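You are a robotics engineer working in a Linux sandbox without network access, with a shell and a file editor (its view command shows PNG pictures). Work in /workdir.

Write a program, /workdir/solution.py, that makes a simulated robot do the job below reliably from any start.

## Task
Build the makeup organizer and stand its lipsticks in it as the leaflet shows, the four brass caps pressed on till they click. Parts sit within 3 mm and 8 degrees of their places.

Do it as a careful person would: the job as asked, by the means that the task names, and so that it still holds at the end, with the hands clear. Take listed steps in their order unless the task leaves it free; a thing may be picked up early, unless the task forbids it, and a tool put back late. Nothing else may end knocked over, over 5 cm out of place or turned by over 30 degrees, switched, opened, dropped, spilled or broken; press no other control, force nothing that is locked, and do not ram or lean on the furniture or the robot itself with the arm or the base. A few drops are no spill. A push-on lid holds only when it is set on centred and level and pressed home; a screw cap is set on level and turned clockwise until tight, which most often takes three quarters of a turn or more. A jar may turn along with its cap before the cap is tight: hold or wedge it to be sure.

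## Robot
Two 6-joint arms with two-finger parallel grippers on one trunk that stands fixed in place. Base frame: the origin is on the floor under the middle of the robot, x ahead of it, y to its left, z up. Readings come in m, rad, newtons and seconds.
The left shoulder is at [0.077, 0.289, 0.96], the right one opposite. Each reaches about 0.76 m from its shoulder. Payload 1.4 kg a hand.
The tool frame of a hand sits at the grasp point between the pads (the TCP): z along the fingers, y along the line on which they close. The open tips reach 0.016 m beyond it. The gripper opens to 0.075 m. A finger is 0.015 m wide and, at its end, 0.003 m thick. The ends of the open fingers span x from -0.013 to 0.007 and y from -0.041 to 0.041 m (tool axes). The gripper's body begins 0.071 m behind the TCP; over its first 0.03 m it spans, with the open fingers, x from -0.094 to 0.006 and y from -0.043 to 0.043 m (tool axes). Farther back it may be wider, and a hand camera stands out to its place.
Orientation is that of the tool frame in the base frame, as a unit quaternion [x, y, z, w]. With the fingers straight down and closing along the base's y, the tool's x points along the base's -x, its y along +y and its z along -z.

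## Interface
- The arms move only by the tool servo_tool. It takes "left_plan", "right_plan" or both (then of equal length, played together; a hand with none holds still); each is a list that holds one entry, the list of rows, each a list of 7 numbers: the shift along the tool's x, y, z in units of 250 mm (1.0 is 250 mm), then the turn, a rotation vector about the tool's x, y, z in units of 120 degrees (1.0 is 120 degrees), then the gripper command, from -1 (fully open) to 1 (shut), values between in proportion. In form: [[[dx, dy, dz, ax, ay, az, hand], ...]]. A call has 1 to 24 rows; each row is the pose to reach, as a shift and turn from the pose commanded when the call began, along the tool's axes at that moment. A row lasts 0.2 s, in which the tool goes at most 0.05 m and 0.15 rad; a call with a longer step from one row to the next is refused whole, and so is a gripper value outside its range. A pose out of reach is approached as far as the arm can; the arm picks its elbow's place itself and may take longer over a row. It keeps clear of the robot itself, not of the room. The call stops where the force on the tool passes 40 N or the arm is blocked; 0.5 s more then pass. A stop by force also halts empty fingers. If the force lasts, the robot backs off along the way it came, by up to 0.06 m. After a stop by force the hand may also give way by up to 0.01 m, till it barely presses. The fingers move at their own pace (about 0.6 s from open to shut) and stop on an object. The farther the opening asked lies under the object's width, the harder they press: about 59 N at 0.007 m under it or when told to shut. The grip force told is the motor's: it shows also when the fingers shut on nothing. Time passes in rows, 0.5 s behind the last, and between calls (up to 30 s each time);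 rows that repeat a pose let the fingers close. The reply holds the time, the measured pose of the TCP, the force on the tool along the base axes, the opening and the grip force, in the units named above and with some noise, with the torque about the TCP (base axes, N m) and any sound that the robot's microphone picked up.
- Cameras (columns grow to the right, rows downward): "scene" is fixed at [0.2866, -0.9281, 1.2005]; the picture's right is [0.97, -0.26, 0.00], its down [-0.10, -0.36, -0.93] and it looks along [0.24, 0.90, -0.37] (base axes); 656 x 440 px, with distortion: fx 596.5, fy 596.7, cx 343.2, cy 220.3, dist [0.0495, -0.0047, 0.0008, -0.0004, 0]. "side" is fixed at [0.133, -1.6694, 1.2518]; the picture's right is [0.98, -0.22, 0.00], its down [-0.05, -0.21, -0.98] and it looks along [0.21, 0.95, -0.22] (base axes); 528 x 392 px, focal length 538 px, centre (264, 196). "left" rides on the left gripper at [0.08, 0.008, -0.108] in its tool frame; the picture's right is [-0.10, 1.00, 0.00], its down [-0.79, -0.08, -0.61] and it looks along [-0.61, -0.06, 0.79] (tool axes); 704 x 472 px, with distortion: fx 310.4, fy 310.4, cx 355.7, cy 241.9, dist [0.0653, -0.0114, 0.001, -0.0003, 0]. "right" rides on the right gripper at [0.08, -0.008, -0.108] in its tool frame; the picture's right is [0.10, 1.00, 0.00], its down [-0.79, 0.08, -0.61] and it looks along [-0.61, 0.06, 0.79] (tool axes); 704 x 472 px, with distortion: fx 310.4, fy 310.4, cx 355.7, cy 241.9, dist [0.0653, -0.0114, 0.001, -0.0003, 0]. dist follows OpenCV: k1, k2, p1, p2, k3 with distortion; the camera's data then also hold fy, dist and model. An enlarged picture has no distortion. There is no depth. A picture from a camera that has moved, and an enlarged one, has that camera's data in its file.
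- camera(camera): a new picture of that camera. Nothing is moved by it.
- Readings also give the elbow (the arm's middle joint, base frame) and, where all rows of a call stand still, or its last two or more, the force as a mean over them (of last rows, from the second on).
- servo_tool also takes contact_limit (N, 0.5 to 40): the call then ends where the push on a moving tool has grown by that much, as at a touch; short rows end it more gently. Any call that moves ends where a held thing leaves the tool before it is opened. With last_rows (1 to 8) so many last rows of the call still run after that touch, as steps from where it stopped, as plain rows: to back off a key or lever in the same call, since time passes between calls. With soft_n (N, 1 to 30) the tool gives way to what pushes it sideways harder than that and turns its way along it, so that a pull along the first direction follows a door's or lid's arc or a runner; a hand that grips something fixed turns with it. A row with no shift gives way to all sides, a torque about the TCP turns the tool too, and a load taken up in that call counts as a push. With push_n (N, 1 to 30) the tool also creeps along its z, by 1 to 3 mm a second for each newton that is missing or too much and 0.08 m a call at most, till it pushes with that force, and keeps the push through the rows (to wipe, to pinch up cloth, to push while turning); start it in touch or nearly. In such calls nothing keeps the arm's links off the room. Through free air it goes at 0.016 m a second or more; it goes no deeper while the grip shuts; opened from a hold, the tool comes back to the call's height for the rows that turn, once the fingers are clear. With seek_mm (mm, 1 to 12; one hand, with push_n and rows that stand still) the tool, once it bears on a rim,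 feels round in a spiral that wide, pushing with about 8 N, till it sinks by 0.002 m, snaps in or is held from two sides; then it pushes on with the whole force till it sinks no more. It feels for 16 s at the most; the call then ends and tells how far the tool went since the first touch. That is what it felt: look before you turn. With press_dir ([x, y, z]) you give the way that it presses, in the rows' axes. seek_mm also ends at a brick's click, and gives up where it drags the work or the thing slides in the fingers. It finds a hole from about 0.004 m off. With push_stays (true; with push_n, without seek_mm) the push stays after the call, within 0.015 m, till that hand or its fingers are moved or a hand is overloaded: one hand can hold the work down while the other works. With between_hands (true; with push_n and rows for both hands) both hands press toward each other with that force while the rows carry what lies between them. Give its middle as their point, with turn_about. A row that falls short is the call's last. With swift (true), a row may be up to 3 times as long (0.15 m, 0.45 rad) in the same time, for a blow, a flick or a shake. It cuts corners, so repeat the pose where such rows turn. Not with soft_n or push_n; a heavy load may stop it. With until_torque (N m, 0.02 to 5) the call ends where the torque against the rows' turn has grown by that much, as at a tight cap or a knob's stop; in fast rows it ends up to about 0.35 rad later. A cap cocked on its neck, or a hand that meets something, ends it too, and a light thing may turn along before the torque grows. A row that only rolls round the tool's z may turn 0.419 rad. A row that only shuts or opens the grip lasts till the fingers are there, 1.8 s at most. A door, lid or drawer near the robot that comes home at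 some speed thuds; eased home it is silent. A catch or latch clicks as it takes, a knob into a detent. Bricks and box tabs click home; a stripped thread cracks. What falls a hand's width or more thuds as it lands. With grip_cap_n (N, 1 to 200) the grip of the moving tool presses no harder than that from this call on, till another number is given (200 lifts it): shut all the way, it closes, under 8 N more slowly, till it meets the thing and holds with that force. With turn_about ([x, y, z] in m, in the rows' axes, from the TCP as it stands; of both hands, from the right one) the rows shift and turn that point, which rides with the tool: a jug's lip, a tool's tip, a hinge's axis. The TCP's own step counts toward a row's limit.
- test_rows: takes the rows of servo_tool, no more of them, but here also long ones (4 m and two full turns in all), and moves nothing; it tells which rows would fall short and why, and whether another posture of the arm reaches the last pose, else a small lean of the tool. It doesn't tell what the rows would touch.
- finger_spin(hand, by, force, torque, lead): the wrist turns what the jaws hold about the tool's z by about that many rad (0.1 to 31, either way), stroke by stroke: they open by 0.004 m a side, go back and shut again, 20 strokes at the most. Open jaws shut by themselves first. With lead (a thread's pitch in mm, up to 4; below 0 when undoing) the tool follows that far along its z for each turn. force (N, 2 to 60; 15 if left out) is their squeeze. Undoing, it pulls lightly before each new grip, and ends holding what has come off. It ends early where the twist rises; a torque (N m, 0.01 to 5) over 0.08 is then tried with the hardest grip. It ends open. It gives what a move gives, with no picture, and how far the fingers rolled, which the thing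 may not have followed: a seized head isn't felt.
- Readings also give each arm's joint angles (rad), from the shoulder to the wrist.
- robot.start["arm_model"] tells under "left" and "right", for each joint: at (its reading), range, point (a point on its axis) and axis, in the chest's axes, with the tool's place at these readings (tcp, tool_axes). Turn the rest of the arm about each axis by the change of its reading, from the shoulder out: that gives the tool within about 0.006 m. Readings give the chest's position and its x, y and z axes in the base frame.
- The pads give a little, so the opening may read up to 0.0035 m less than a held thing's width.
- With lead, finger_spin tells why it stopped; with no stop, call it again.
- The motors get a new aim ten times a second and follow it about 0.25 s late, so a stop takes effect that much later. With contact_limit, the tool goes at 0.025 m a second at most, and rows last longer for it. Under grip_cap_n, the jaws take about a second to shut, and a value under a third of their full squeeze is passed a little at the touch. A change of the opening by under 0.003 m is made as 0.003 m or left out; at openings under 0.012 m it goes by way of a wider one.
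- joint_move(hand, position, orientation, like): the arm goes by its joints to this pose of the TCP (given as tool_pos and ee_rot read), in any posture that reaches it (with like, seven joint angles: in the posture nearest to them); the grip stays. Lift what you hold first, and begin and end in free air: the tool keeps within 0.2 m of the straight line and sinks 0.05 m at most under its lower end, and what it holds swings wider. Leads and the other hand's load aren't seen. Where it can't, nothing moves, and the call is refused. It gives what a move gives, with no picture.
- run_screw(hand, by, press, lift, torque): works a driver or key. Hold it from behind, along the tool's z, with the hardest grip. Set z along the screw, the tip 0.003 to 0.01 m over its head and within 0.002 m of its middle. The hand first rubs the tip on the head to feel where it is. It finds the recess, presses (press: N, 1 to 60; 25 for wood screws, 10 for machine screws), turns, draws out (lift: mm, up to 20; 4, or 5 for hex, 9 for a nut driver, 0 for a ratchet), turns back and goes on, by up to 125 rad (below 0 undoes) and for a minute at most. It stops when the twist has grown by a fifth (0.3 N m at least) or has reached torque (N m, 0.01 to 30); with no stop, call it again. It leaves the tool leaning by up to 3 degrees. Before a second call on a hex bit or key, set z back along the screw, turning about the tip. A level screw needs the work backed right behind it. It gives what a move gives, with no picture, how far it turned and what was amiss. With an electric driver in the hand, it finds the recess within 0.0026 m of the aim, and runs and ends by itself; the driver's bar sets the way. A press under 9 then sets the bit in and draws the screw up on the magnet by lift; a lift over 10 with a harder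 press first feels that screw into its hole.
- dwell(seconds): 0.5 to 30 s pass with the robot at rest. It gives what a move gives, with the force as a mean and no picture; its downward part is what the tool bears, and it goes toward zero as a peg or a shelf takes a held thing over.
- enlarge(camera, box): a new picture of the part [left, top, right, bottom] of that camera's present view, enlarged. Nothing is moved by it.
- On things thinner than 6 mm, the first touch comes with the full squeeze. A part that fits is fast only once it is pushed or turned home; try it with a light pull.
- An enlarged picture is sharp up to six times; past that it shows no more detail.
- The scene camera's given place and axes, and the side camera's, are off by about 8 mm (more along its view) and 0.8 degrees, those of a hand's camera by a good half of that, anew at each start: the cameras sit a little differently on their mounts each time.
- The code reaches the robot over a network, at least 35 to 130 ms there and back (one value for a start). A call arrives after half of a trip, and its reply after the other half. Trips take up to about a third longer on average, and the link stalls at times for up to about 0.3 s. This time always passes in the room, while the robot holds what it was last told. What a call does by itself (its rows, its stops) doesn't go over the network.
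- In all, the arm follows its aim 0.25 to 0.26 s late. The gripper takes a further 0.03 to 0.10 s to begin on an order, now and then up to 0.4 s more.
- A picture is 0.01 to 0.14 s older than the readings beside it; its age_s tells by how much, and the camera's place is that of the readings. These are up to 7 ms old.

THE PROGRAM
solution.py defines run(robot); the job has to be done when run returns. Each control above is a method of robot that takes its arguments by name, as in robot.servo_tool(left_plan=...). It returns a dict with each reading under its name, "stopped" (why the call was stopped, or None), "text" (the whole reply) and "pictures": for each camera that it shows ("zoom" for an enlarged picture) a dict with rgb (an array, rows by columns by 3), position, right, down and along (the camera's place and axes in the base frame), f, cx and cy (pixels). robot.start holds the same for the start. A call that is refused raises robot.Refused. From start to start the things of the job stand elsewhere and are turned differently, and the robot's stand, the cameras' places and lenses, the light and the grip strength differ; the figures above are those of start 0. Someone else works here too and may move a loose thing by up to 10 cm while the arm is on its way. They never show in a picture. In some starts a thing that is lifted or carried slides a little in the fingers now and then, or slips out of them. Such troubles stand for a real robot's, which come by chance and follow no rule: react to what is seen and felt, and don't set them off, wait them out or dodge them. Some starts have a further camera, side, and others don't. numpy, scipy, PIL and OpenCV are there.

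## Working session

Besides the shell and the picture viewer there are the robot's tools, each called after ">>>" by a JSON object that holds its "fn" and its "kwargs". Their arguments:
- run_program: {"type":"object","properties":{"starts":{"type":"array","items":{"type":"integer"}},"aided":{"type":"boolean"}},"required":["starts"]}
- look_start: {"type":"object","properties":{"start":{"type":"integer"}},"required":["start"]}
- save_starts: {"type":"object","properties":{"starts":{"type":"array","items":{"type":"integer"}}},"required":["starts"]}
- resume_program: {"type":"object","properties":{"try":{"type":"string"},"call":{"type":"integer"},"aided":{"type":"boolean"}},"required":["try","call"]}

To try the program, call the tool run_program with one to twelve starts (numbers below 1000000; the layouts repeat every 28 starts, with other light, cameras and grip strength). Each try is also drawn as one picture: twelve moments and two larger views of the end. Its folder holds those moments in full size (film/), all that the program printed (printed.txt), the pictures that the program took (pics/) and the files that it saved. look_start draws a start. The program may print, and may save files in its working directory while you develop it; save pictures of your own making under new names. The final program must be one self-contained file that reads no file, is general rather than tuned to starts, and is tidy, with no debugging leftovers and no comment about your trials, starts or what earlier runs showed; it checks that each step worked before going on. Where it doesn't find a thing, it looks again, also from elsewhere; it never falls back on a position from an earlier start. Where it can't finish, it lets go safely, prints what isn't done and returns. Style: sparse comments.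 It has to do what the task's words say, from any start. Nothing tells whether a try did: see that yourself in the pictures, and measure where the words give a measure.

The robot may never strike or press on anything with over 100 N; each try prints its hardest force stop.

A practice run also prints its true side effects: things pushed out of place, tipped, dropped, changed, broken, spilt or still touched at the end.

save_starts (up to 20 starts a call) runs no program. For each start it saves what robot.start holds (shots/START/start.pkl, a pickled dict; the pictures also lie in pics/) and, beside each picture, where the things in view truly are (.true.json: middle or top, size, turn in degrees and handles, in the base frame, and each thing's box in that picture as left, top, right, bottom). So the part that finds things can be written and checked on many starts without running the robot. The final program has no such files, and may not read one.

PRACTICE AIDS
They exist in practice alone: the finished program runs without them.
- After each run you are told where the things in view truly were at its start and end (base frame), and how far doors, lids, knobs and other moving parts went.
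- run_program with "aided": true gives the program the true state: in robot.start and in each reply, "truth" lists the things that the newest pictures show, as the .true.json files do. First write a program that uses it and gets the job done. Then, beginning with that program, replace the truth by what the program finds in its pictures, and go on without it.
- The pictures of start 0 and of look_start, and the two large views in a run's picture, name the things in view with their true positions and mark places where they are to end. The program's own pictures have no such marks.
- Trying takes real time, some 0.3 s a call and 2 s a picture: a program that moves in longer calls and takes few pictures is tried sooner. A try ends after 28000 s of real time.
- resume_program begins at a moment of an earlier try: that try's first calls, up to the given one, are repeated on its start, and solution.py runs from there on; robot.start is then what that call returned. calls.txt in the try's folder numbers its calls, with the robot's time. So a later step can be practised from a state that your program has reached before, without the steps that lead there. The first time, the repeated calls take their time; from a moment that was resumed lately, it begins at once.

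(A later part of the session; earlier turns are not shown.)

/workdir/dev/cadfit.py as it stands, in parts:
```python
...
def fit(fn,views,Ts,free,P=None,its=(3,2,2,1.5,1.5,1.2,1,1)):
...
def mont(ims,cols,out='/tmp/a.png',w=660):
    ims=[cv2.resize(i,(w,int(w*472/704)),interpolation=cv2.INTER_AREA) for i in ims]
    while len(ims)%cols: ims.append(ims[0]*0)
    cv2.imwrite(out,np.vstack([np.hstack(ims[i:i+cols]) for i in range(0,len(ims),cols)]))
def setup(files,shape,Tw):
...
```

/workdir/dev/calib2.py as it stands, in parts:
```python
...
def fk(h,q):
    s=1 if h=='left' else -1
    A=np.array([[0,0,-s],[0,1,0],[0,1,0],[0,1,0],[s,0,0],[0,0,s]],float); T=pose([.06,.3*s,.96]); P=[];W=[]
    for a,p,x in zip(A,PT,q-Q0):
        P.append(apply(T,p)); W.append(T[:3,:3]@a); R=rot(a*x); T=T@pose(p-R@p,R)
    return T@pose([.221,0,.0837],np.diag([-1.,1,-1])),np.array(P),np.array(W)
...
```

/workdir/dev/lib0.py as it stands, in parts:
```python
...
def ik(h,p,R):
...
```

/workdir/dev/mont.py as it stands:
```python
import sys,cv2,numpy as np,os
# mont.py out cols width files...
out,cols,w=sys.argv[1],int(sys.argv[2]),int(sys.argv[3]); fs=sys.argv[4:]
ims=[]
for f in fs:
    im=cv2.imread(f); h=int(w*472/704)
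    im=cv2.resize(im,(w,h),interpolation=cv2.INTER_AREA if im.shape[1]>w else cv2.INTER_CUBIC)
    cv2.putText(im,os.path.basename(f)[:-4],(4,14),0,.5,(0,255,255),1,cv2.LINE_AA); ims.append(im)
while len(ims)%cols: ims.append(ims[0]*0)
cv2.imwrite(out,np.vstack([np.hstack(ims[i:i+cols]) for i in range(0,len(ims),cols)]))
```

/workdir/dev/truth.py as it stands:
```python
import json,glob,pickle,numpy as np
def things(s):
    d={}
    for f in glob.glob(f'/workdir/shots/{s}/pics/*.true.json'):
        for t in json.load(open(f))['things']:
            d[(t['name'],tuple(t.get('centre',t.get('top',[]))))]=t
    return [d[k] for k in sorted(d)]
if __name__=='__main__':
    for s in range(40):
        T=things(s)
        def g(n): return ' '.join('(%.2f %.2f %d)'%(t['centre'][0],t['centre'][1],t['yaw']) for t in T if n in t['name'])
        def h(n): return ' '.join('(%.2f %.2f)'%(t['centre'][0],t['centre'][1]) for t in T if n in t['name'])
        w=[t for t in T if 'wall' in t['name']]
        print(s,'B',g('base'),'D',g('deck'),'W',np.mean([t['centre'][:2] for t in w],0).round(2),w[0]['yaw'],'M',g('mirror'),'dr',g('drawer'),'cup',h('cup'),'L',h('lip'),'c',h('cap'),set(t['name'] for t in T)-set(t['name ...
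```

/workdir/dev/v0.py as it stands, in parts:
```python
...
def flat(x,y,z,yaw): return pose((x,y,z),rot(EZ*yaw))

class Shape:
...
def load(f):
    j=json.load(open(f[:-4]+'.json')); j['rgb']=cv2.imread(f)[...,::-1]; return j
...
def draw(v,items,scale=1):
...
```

View /tmp/m.png

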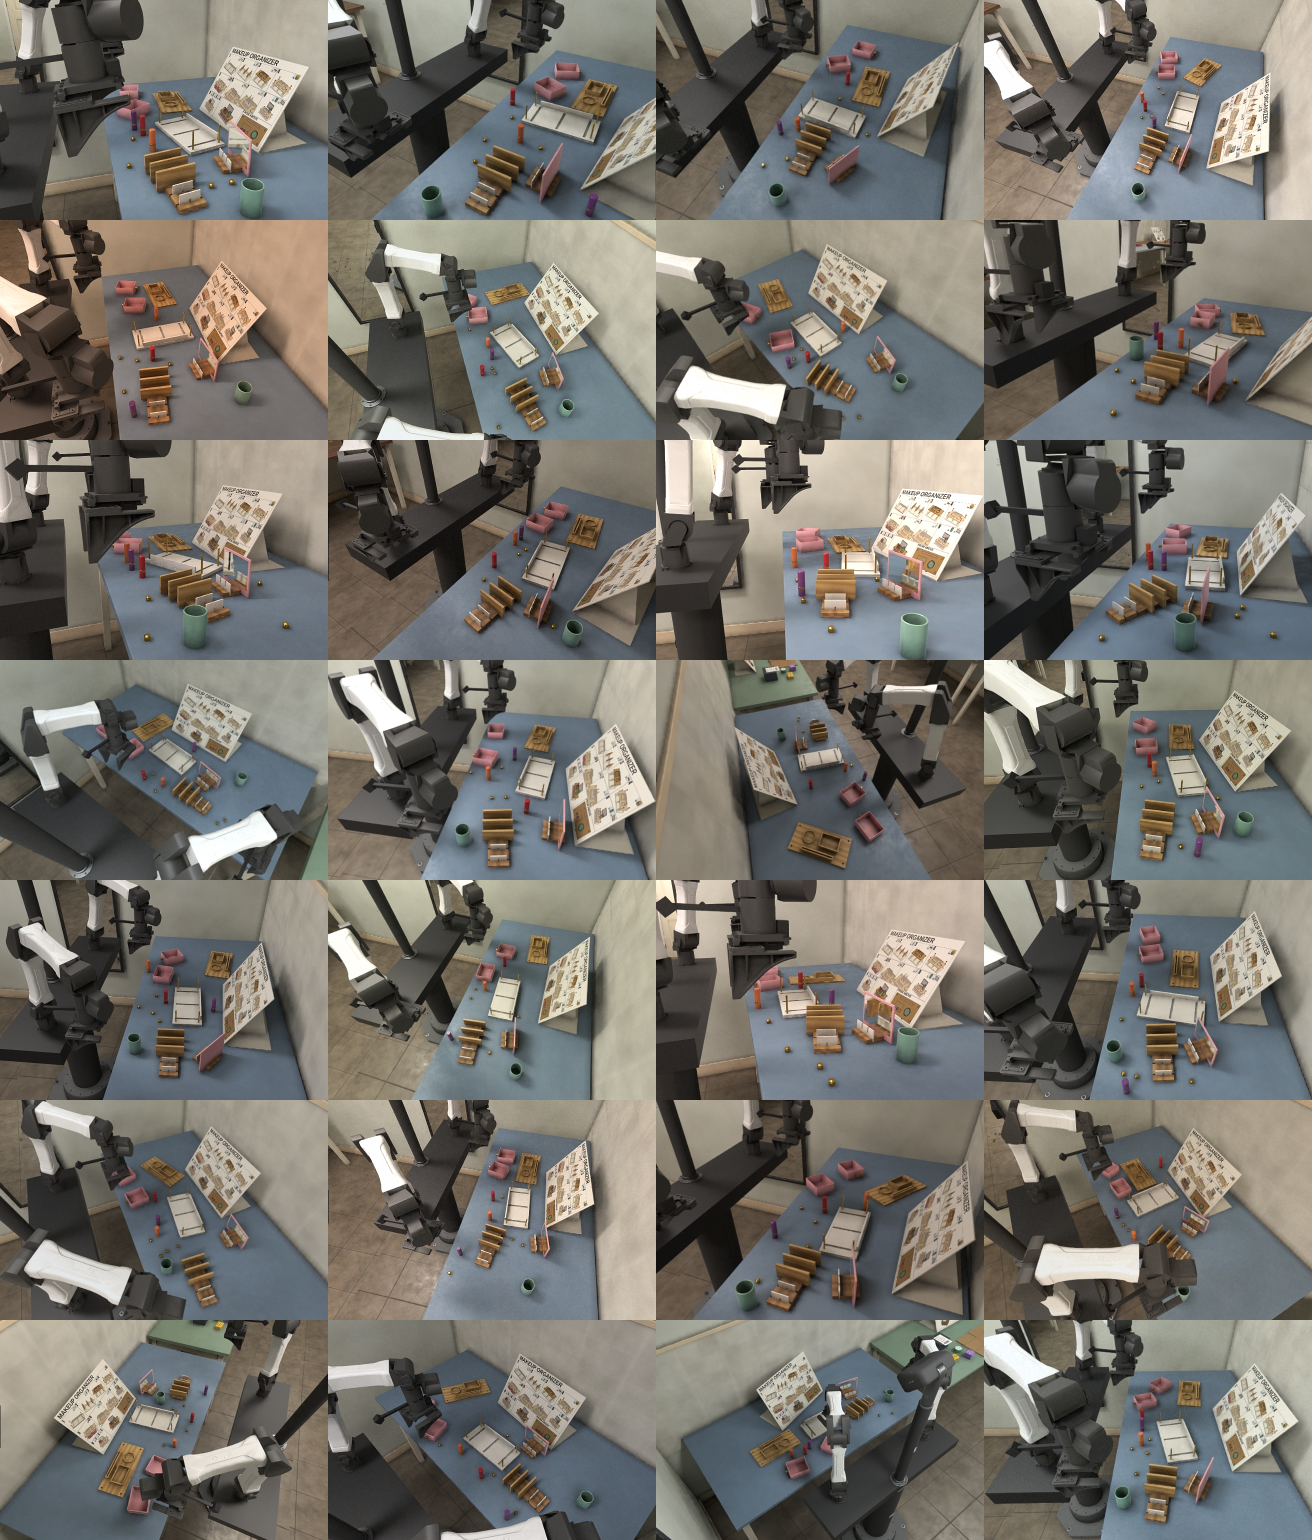

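```bash
cd /workdir; ls runs/008_start10/pics/*.png | xargs -n1 basename | tr '\n' ' '; cat runs/008_start10/calls.txt | head -20; python3 dev/mont.py /tmp/m.png 3 600 $(ls runs/008_start10/pics/*.png | sed -n 5,16p)
```

```text
000_left.png 000_right.png 000_scene.png 000_side.png 002_scene.png 003_zoom.png 005_left.png 007_left.png 008_scene.png 009_zoom.png 011_left.png 012_zoom.png 017_scene.png 019_scene.png 025_right.png 027_right.png 029_scene.png 031_scene.png 033_scene.png 035_scene.png 1 0.7 s camera
2 0.8 s enlarge
3 2.2 s joint_move
4 2.3 s camera
5 2.4 s camera
6 2.5 s camera
7 2.5 s enlarge
8 4.5 s servo_tool
9 4.5 s camera
10 4.6 s enlarge
11 5.8 s joint_move
12 6.8 s joint_move
13 8.8 s servo_tool
14 8.8 s camera
15 11.8 s servo_tool
16 11.8 s camera
17 13.2 s servo_tool
18 15.0 s servo_tool
19 15.8 s joint_move
20 17.8 s servo_tool
```

View /tmp/m.png

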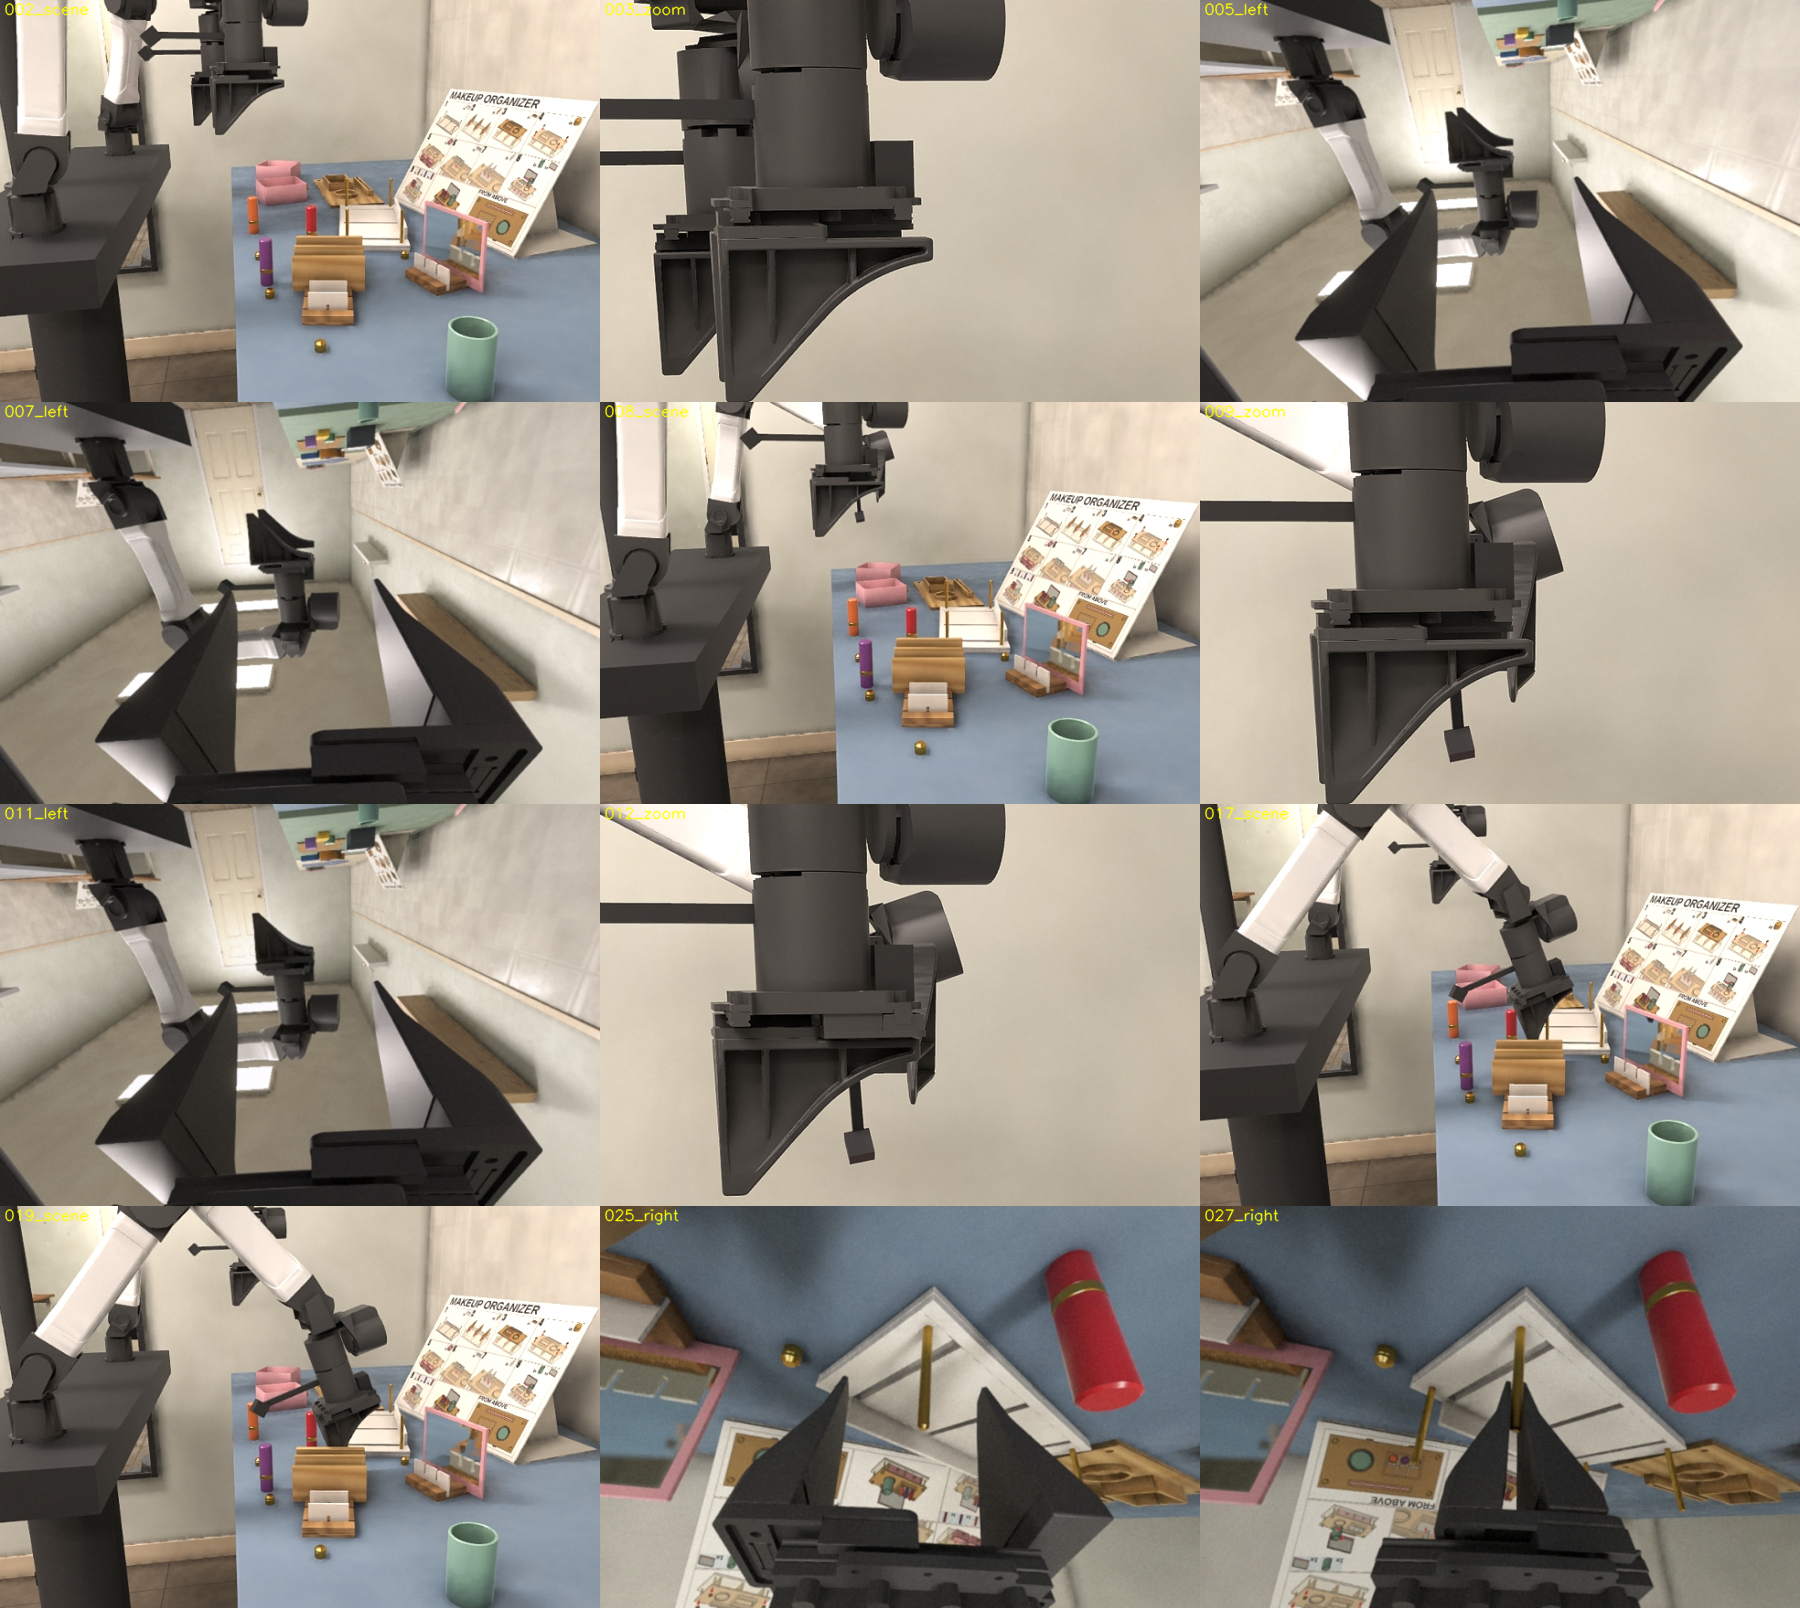

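```bash
cd /workdir; python3 dev/mont.py /tmp/m.png 3 640 runs/005_start0/pics/0{38_right,40_zoom,41_zoom,44_right,45_zoom,49_right,50_zoom,51_zoom}.png runs/006_start0/pics/033_zoom.png; cat dev/cadfit.py; ls runs/005_start28/pics/*.png | xargs -n1 basename | tr '\n' ' '; python3 -c "
import json;print(json.load(open('shots/0/pics/000_scene.true.json'))['things'][:3]); print(json.load(open('runs/006_start0/pics/033_zoom.json')))"
```

```text
import sys,inspect; sys.path.insert(0,'/workdir/dev')
from v0 import *; import cad
def init(v,shape,Tw,others=()):
    T=inv(v.T)@Tw; best=None
    for roll in(-4,-2,0,2,4):
      for dz in (-.012,0,.012):
        T1=pose(dz*unit(T[:3,3]),rot(unit(T[:3,3])*roll*DEG))@T
        ok=v.ok; idx,C,u,n,O=samples(v,shape,T1)
        if len(u)<20: return None
        d,s=shift(v,u,n,int(v.f*.11),3)
        if best is None or s>best[0]:
            c=u.mean(0); a,b=unit(np.r_[c-v.c,v.f]),unit(np.r_[c+d-v.c,v.f]); best=s,pose(R=rot(np.cross(a,b)))@T1
    return best[1]
def fit(fn,views,Ts,free,P=None,its=(3,2,2,1.5,1.5,1.2,1,1)):
    P={**{k:p.default for k,p in inspect.signature(fn).parameters.items()},**(P or {})}; P0=dict(P)
    for sig in its:
        S=fn(**P); Sd=[fn(**{**P,k:P[k]+1e-4}) for k in free]; m=len(free); N=m+6*len(views)
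        H=np.diag([1.]*m+([1e4]*3+[1e3]*3)*len(views)); g=np.zeros(N); st=[]
        for i,(v,T) in enumerate(zip(views,Ts)):
            idx,C,u,n,O=samples(v,S,T); r,w=match(v,u,n,sig*max(1,v.f/800)); J=np.zeros((len(u),N)); J[:,m+6*i:m+6*i+6]=jac(v,C,n)
            for k,s in enumerate(Sd):
                o=s.outline(inv(T)[:3,3])
                J[:,k]=((v.px(apply(T,o[idx,:3]))-u)*n).sum(1)/1e-4
            H+=(J.T*w)@J; g+=(J.T*w)@r; st.append((round(w.mean(),2),round(np.sqrt((w*r*r).sum()/w.sum()),2)))
        d=np.linalg.solve(H,g)
        for k,x in zip(free,d): P[k]+=x
        for i in range(len(views)): Ts[i]=step(d[m+6*i:m+6*i+6])@Ts[i]
    sd=np.sqrt(np.diag(np.linalg.inv(H)))
    print(' '.join('%s=%.2f(%.2f)'%(k,P[k],s) for k,s in zip(free,sd))); print([(float(a),float(b)) for a,b in st])
    return P
def mont(ims,cols,out='/tmp/a.png',w=660):
    ims=[cv2.resize(i,(w,int(w*472/704)),interpolation=cv2.INTER_AREA) for i in ims]
    while len(ims)%cols: ims.append(ims[0]*0)
    cv2.imwrite(out,np.vstack([np.hstack(ims[i:i+cols]) for i in range(0,len(ims),cols)]))
def setup(files,shape,Tw):
    vs=[];Ts=[];corr=None
    for f in files:
        v=View(load('/workdir/runs/'+f+'.png')); dark(v)
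        if 'zoom' not in f or corr is None:
            T=init(v,shape,Tw); T,a,b=refine(v,shape,T); corr=T
        T,a,b=refine(v,shape,corr,(6,4,3,2,2))
        E=Tw@inv(T)@inv(v.T); print(f,round(a,2),round(b,2),((Tw@inv(T))[:3,3]-v.T[:3,3])/MM,rotvec(E[:3,:3])/DEG)
        vs.append(v);Ts.append(T)
    return vs,Ts
000_left.png 000_right.png 000_scene.png 000_side.png 004_left.png 005_zoom.png 006_zoom.png 010_left.png 011_zoom.png 014_left.png 015_zoom.png 019_left.png 020_zoom.png 023_left.png 024_zoom.png 028_left.png 029_zoom.png 033_right.png 034_zoom.png 035_zoom.png 039_right.png 040_zoom.png 041_zoom.png 044_right.png 045_zoom.png 049_right.png 050_zoom.png 051_zoom.png [{'name': 'organizer base', 'centre': [0.602, -0.023, 0.78], 'size': [0.27, 0.13, 0.08], 'yaw': -78.0, 'tilt': 0, 'foot_top_z': [0.74, 0.82], 'box': [310, 204, 450, 311]}, {'name': 'bamboo wall panel', 'centre': [0.464, -0.219, 0.773], 'size': [0.008, 0.11, 0.056], 'yaw': -83.0, 'tilt': 0, 'foot_top_z': [0.745, 0.801], 'box': [288, 294, 362, 347]}, {'name': 'bamboo wall panel', 'centre': [0.469, -0.264, 0.773], 'size': [0.008, 0.11, 0.056], 'yaw': -83.0, 'tilt': 0, 'foot_top_z': [0.745, 0.801], 'box': [299, 308, 376, 364]}]
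{'position': [0.4934, -0.3869, 0.963], 'right': [-0.7039, 0.7082, -0.0549], 'down': [0.3409, 0.4047, 0.8485], 'along': [0.6231, 0.5785, -0.5263], 'f': 942.2, 'cx': 344.9, 'cy': 465.4, 'age_s': 0.046}
```

View /tmp/m.png

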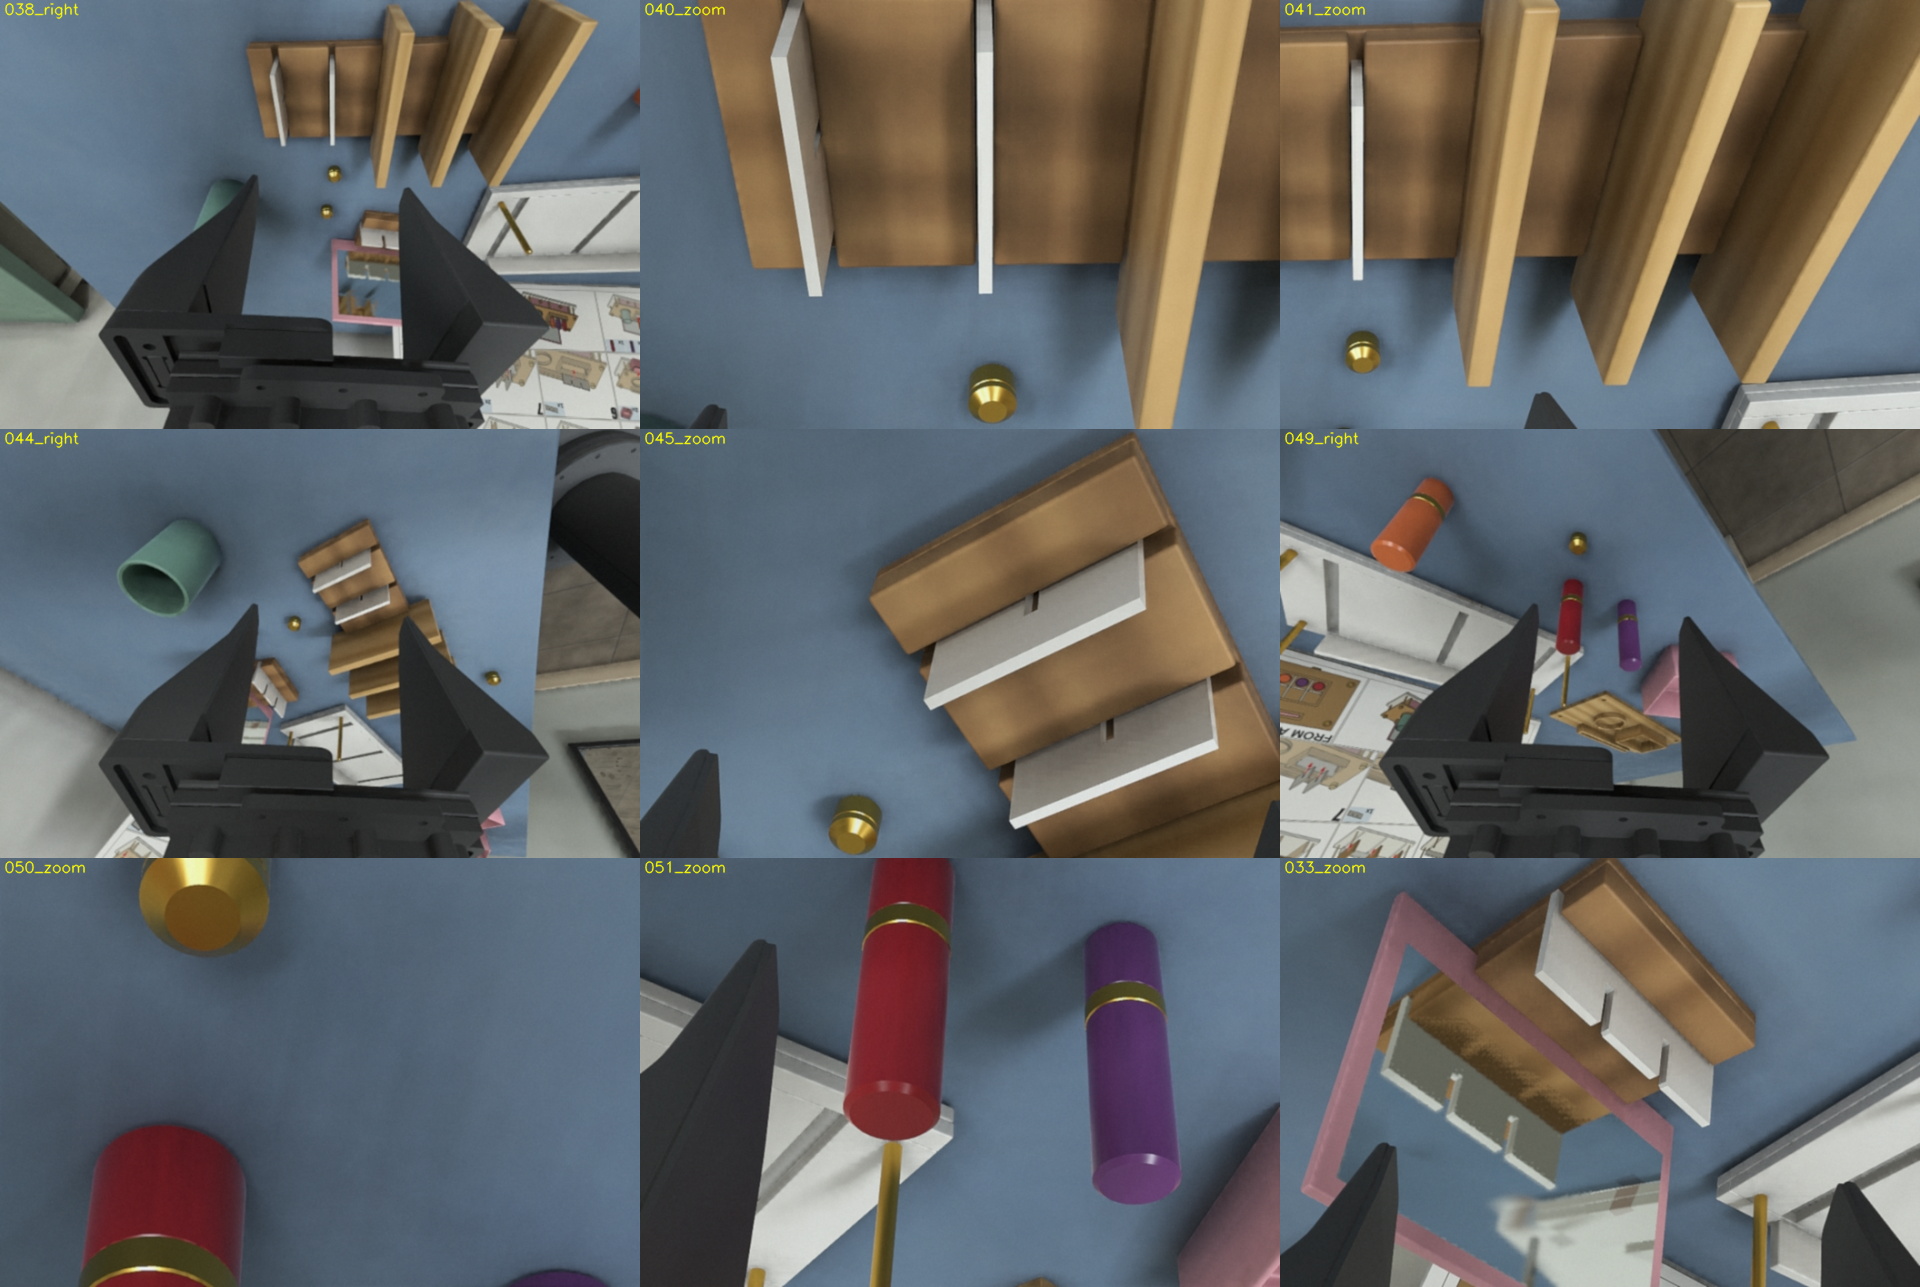

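```bash
cd /workdir; cat >> dev/cad.py <<'EOF'

def slotted(x0,x1,Y,top,floor,slots):
    xs=[x0]+[c+s*w for c,w in slots for s in(-1,1)]+[x1]
    return [(x0,x1,-Y,Y,0,floor)]+[(a,b,-Y,Y,floor,top) for a,b in zip(xs[::2],xs[1::2])]
def rack1(x0=-22,x1=190,Y=35,top=13,cw=.6,cs=.7,nw=1.8,nh=17,bv=.4):
    B=slotted(x0,x1,Y,top,5,[(0,4+cw),(45,4+cw),(90,4+cw),(130,1.5+cs),(170,1.5+cs)])
    B+=[(x-4,x+4,-55,55,5,61) for x in(0,45,90)]
    for x in(130,170): B+=[(x-1.5,x+1.5,-27,-nw,5,5+nh),(x-1.5,x+1.5,nw,27,5,5+nh),(x-1.5,x+1.5,-27,27,5+nh,39)]
    return Shape(B,[],bv,2)
def rack2(x0=-20,x1=60,Y=40,top=13,cs=.7,nw=1.8,nh=17,nx=14,bv=.4):
    B=slotted(x0,x1,Y,top,5,[(0,1.5+cs),(40,2.5+cs)])
    B+=[(37.5,42.5,-70,70,5,115),(-1.5,1.5,-41.5,41.5,5,39-nh)]
    B+=[(-1.5,1.5,a,b,39-nh,39) for a,b in((-41.5,-nx-nw),(-nx+nw,nx-nw),(nx+nw,41.5))]
    return Shape(B,[],bv,2)
EOF
cat > /tmp/f.py <<'EOF'
import sys; sys.path.insert(0,'/workdir/dev')
from cadfit import *
from truth import things
Tw=flat(.464,-.219,.74,-83*DEG)
fs=['005_start0/pics/'+x for x in('038_right','040_zoom','041_zoom','044_right','045_zoom')]+['005_start28/pics/'+x for x in('039_right','040_zoom','041_zoom','044_right','045_zoom')]
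vs,Ts=setup(fs,cad.rack1(),Tw)
P=fit(cad.rack1,vs,Ts,['x0','x1','Y','top','cw','cs','nw','nh','bv'],its=(6,5,4,3,2,2,1.5,1,1))
ims=[draw(v,[(cad.rack1(**P),T)]) for v,T in list(zip(vs,Ts))[:5]]
print([t for t in things(0) if 'long' in t['name']])
Tw=flat(.641,-.252,.74,-3*DEG)
fs=['006_start0/pics/'+x for x in('027_right','028_zoom','032_right','033_zoom','017_right','036_right')]
vs,Ts=setup(fs,cad.rack2(),Tw)
P=fit(cad.rack2,vs,Ts,['x0','x1','Y','top','cs','nw','nh','nx'],its=(6,5,4,3,2,2,1.5,1,1))
ims+=[draw(v,[(cad.rack2(**P),T)]) for v,T in list(zip(vs,Ts))[:4]]
mont(ims,3,w=640)
EOF
OMP_NUM_THREADS=1 python3 /tmp/f.py
```

```text
005_start0/pics/038_right 0.97 0.59 [-10.0119  -7.2079  -4.6736] [ 0.8485 -5.622   0.1789]
005_start0/pics/040_zoom 0.97 0.86 [-6.2111 -7.9075 -2.3985] [ 0.9959 -4.9139  0.2313]
005_start0/pics/041_zoom 0.92 0.99 [-11.8491  -6.7144  -4.5612] [ 0.7571 -6.2163 -0.0622]
005_start0/pics/044_right 0.97 0.72 [-2.6276 -4.5232  4.3043] [ 0.0269 -5.0139  0.4755]
005_start0/pics/045_zoom 0.95 0.97 [-5.3846 -1.6097  3.2176] [-0.4617 -5.5974  0.3078]
005_start28/pics/039_right 0.98 0.57 [-12.8559   0.1869 -11.6695] [ 0.226  -5.658  -0.0232]
005_start28/pics/040_zoom 0.75 1.07 [-13.4758  -2.0244  -8.3978] [ 0.5813 -4.9963 -0.0011]
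005_start28/pics/041_zoom 0.69 1.04 [-17.5063  -0.359  -10.1436] [ 0.0281 -6.242   0.021 ]
005_start28/pics/044_right 0.99 0.61 [-9.5843 -2.967  -2.1152] [-0.0219 -5.7755  0.2835]
005_start28/pics/045_zoom 0.97 0.94 [-12.1766  -0.0844  -3.1531] [-0.5091 -6.2984  0.0784]
x0=-22.00(1.00) x1=189.90(0.02) Y=34.85(0.02) top=14.45(0.04) cw=1.09(0.02) cs=0.82(0.01) nw=1.76(0.03) nh=16.74(0.21) bv=0.29(0.02)
[(0.92, 0.45), (0.94, 0.74), (0.89, 0.6), (0.89, 0.51), (0.97, 0.54), (0.93, 0.44), (0.73, 0.73), (0.67, 0.58), (0.93, 0.46), (0.97, 0.5)]
[{'name': 'long divider', 'centre': [0.641, -0.252, 0.762], 'size': [0.003, 0.083, 0.034], 'yaw': -3.0, 'tilt': 0, 'foot_top_z': [0.745, 0.779]}]
006_start0/pics/027_right 0.97 0.93 [-19.0884  -8.9881 -16.6132] [ 1.8021 -9.4628  1.1413]
006_start0/pics/028_zoom 0.68 1.53 [-19.2959 -10.9167 -16.8412] [ 2.1461 -9.5166  1.3611]
006_start0/pics/032_right 0.94 1.0 [-6.6116 -3.4241  0.2367] [ 0.4473 -6.0471  0.7745]
006_start0/pics/033_zoom 0.83 1.14 [-2.8291 -5.2371  4.2283] [ 0.432  -5.0822  1.1778]
006_start0/pics/017_right 0.97 0.91 [-18.3363  -5.1232 -10.6428] [ 3.6559 -5.8537  2.4437]
006_start0/pics/036_right 0.97 0.88 [-12.9305 -15.5329 -13.4168] [ 0.3738 -7.6386  0.8985]
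x0=-20.10(0.04) x1=60.00(1.00) Y=39.93(0.03) top=14.28(0.05) cs=0.13(1.00) nw=1.74(0.03) nh=15.51(0.21) nx=14.48(0.03)
[(0.86, 0.6), (0.89, 0.53), (0.77, 0.68), (0.86, 0.59), (0.85, 0.68), (0.84, 0.63)]
```

View /tmp/a.png

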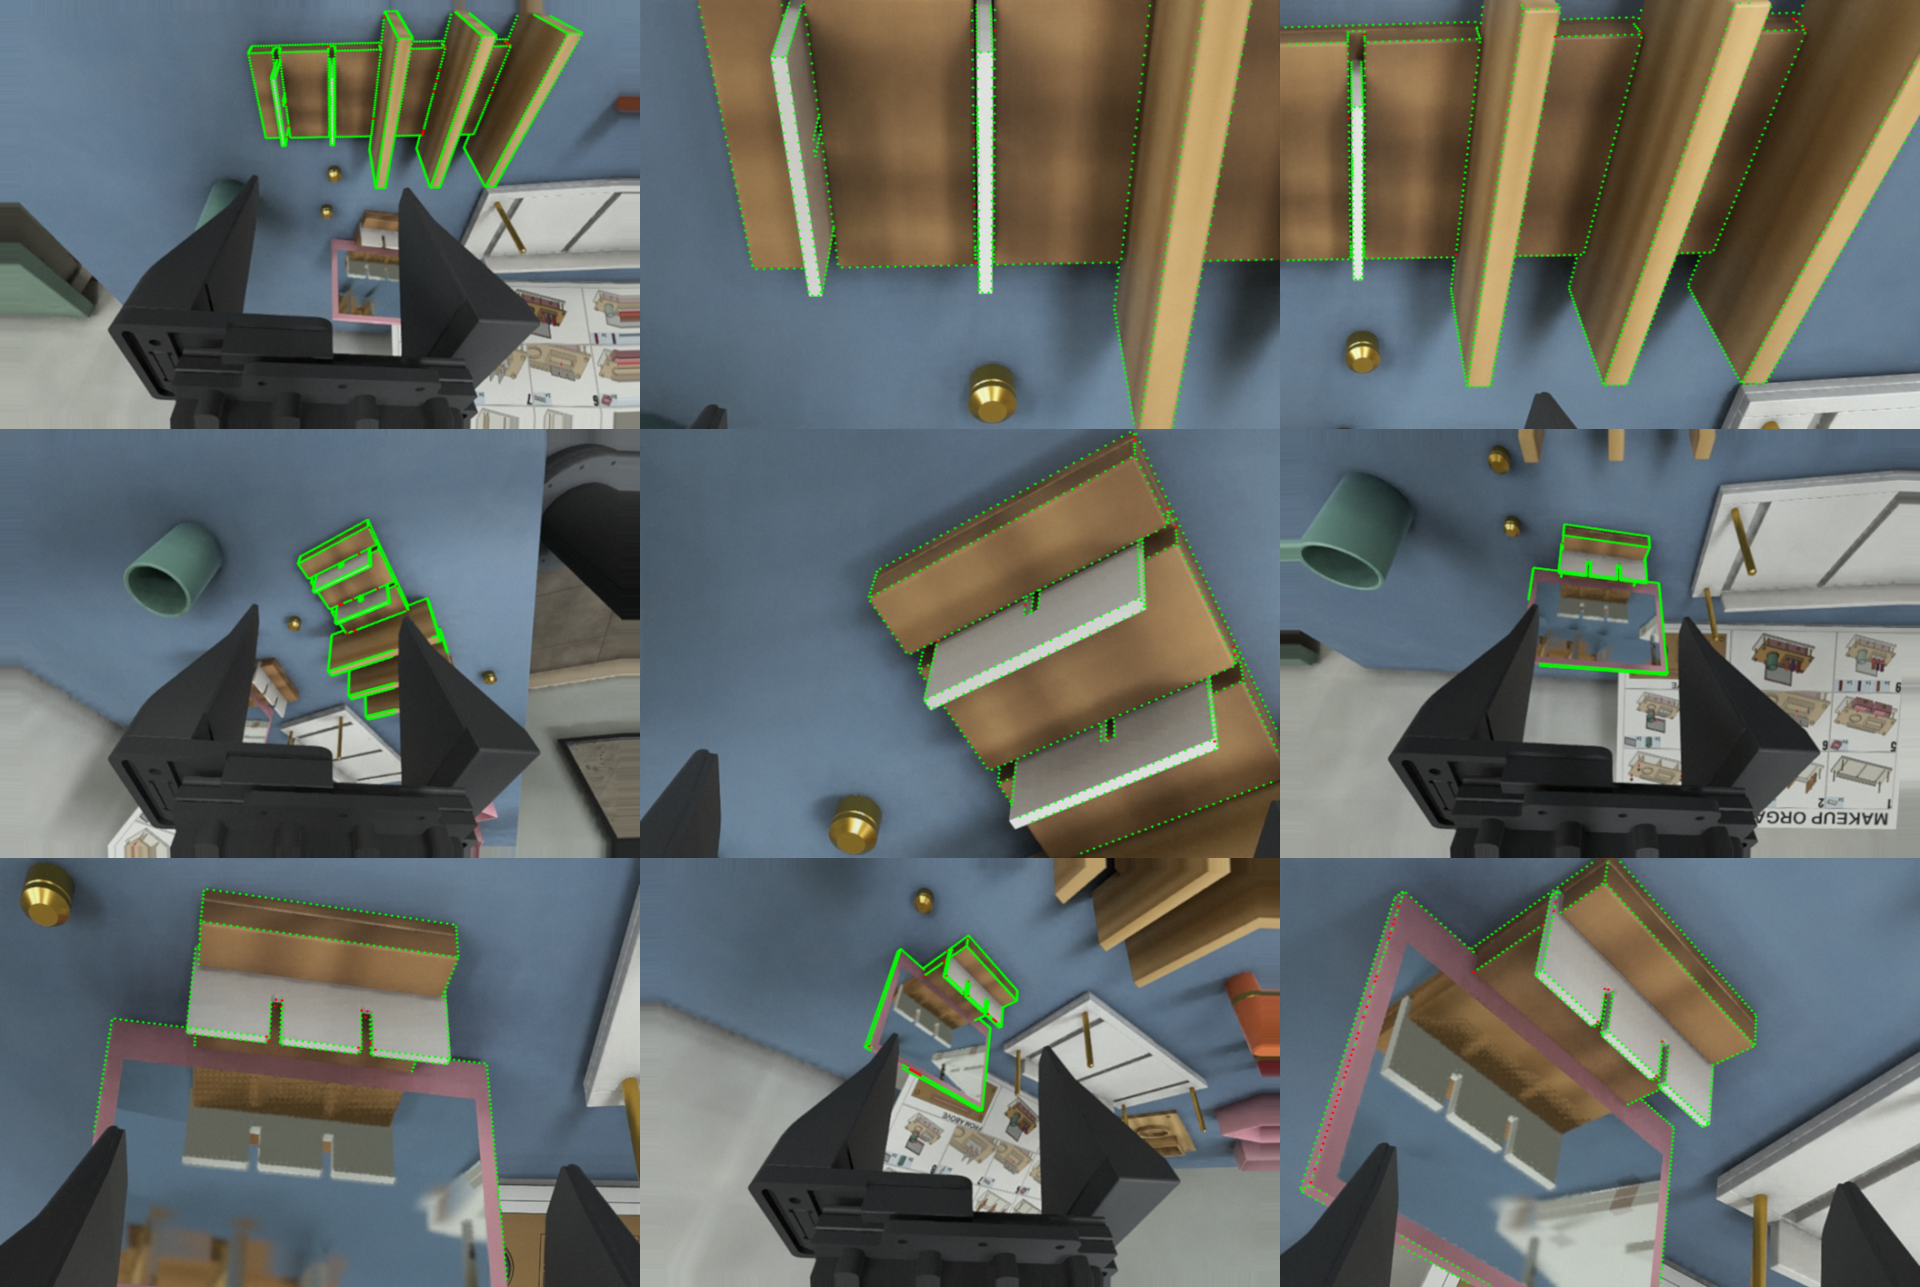

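```bash
cd /workdir; cat > /tmp/k.py <<'EOF'
import sys,glob,pickle; sys.path.insert(0,'/workdir/dev')
from calib2 import *
for d in sorted(glob.glob('/workdir/runs/007*')):
  L=pickle.load(open(d+'/log.pkl','rb'))
  for h in('left','right'):
    X=[];Y=[];Q=[]
    for n,k,r,p,t in L:
        if n=='joint_move' and k['hand']==h:
            qc=ik(h,k['position'],Rotation.from_quat(k['orientation']).as_matrix())[0]
            q=np.array(r[h+'_joint angles'])[[0,1,3,4,5,6]]; T,P,W=fk(h,q)
            tau=np.array([W[j]@(np.cross(T[:3,3]-P[j],r[h+'_force'])+r[h+'_moment']) for j in range(6)])
            X.append(qc-q);Y.append(tau);Q.append(T[:3,3]-r[h+'_tool_pos'])
    X=np.array(X);Y=np.array(Y)
    print(d[-7:],h,len(X),'kp',np.array([np.polyfit(X[:,j],Y[:,j],1)[0] for j in range(6)]).round(1),'r',np.array([np.corrcoef(X[:,j],Y[:,j])[0,1] for j in range(6)]).round(2),'lo',(np.percentile(X,15,0)*1e3).round(0),'hi',(np.percentile(X,85,0)*1e3).round(0),(np.mean(Q,0)*1e3).round(2))
print({k:v for k,v in r.items() if k not in('truth','text')})
st=pickle.load(open('/workdir/shots/3/start.pkl','rb')); print(st.keys()); print(st['arm_model']['right']); print({k:v for k,v in st['pictures']['right'].items() if k!='rgb'})
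EOF
OMP_NUM_THREADS=1 python3 /tmp/k.py
python3 - <<'EOF'
import cv2,numpy as np
a=cv2.imread('/workdir/runs/005_start0/pics/040_zoom.png')[385:470,345:430]; b=cv2.imread('/workdir/runs/005_start0/pics/045_zoom.png')[390:472,195:277]
c=cv2.imread('/workdir/runs/005_start0/pics/028_zoom.png')[0:120,180:300]; d=cv2.imread('/workdir/runs/005_start0/pics/024_zoom.png')[30:150,150:270]
cv2.imwrite('/tmp/m.png',np.hstack([cv2.resize(x,(400,400),interpolation=cv2.INTER_CUBIC) for x in(a,b,c,d)]))
EOF
```

```text
_start0 left 21 kp [ -19.5   27.9 -166.5   70.   -11.6  -10.7] r [-0.16  0.31 -0.74  0.29 -0.59 -0.28] lo [ -5. -15. -14.  -5.  -7.  -8.] hi [ 4. 14. 10. 10.  9.  7.] [-0.01  0.03 -0.05]
_start0 right 21 kp [ -64.9    5.3 -116.1   26.7    6.7  -14.8] r [-0.43  0.07 -0.76  0.23  0.41 -0.43] lo [ -5. -13. -14. -11. -12.  -8.] hi [ 5. 15.  8.  9. 10.  8.] [-0.05 -0.02 -0.07]
start15 left 21 kp [  -0.3   24.2 -135.6   40.5   -7.5   -2.5] r [-0.    0.4  -0.7   0.21 -0.4  -0.12] lo [ -4. -18. -10.  -9.  -8.  -8.] hi [ 3. 11. 13.  9.  9.  8.] [ 0.04  0.05 -0.02]
start15 right 21 kp [ -37.7   46.9 -152.2  105.5   -5.4  -10.4] r [-0.23  0.67 -0.78  0.52 -0.25 -0.27] lo [ -4. -13. -13.  -5.  -5.  -7.] hi [ 5. 16.  7. 10.  9.  7.] [-0.04  0.04 -0.  ]
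_start3 left 21 kp [  -8.3   48.8 -195.7  135.7   -3.4  -14.1] r [-0.05  0.54 -0.84  0.44 -0.12 -0.36] lo [ -3. -15. -12.  -4.  -7.  -8.] hi [ 6. 12. 11.  5. 10.  4.] [-0.03 -0.01 -0.12]
_start3 right 21 kp [  43.    55.  -127.6   97.8  -10.6   -4.5] r [ 0.21  0.64 -0.67  0.38 -0.59 -0.09] lo [ -4. -17. -16.  -7. -11.  -6.] hi [ 2. 16. 12. 12. 13.  7.] [-0.09  0.07 -0.16]
_start4 left 21 kp [ -14.7   54.5 -194.2   48.3   -1.   -14.9] r [-0.08  0.75 -0.85  0.2  -0.03 -0.27] lo [ -4. -16. -14.  -8.  -6.  -5.] hi [ 5. 15. 11.  8.  4.  5.] [-0.05 -0.01 -0.09]
_start4 right 21 kp [ -52.9   36.7 -131.1   35.9   -0.9   -3.8] r [-0.38  0.56 -0.76  0.2  -0.04 -0.13] lo [ -6. -15. -14.  -8. -10.  -6.] hi [ 6. 14. 12. 10. 11.  8.] [ 0.01  0.01 -0.  ]
{'stopped': None, 'taken': ''}
dict_keys(['stopped', 'text', 'time_s', 'left_tool_pos', 'left_ee_rot', 'left_force', 'left_moment', 'left_finger_gap', 'left_grasp_force', 'left_joint angles', 'left_elbow', 'right_tool_pos', 'right_ee_rot', 'right_force', 'right_moment', 'right_finger_gap', 'right_grasp_force', 'right_joint angles', 'right_elbow', 'chest position', 'chest axes', 'pictures', 'arm_model'])
{'at': [-0.50108, 0.10088, 0.0, 1.74446, 1.29992, 1.58581, -0.49672], 'range': [[-2.58309, 3.01942], [-1.53589, 2.05949], [0.0, 0.0], [0.03491, 3.05433], [-1.53589, 1.53589], [0.03491, 3.10669], [-2.05949, 2.05949]], 'point': [[0.06, -0.3, -0.0409], [0.0776, -0.3096, 0.0], [0.0776, -0.3096, 0.0], [0.1009, -0.3224, 0.2627], [0.322, -0.4435, 0.254], [0.3564, -0.4623, 0.1798], [0.3213, -0.4438, 0.1447]], 'axis': [[0.0, 0.0, 1.0], [0.4804, 0.877, 0.0], [0.0, 0.0, 0.0], [0.4804, 0.877, 0.0], [0.4804, 0.877, 0.0], [-0.877, 0.4804, 0.0038], [-0.0105, -0.0113, -0.9999]], 'slides': [False, False, False, False, False, False, False], 'tcp': [0.276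, -0.445, 0.0141], 'tool_axes': [[-0.9999, 0.0044, 0.0105], [0.0043, 0.9999, -0.0113], [-0.0105, -0.0113, -0.9999]]}
{'position': array([ 0.1971, -0.4511,  1.0828]), 'right': array([-0.0923,  0.9957, -0.0101]), 'down': array([0.7933, 0.0798, 0.6035]), 'along': array([ 0.6017,  0.0477, -0.7973]), 'f': 310.4, 'cx': 355.7, 'cy': 241.9, 'fy': 310.4, 'dist': array([ 0.0653, -0.0114,  0.001 , -0.0003,  0.    ]), 'model': 'radial', 'age_s': 0.024}
```

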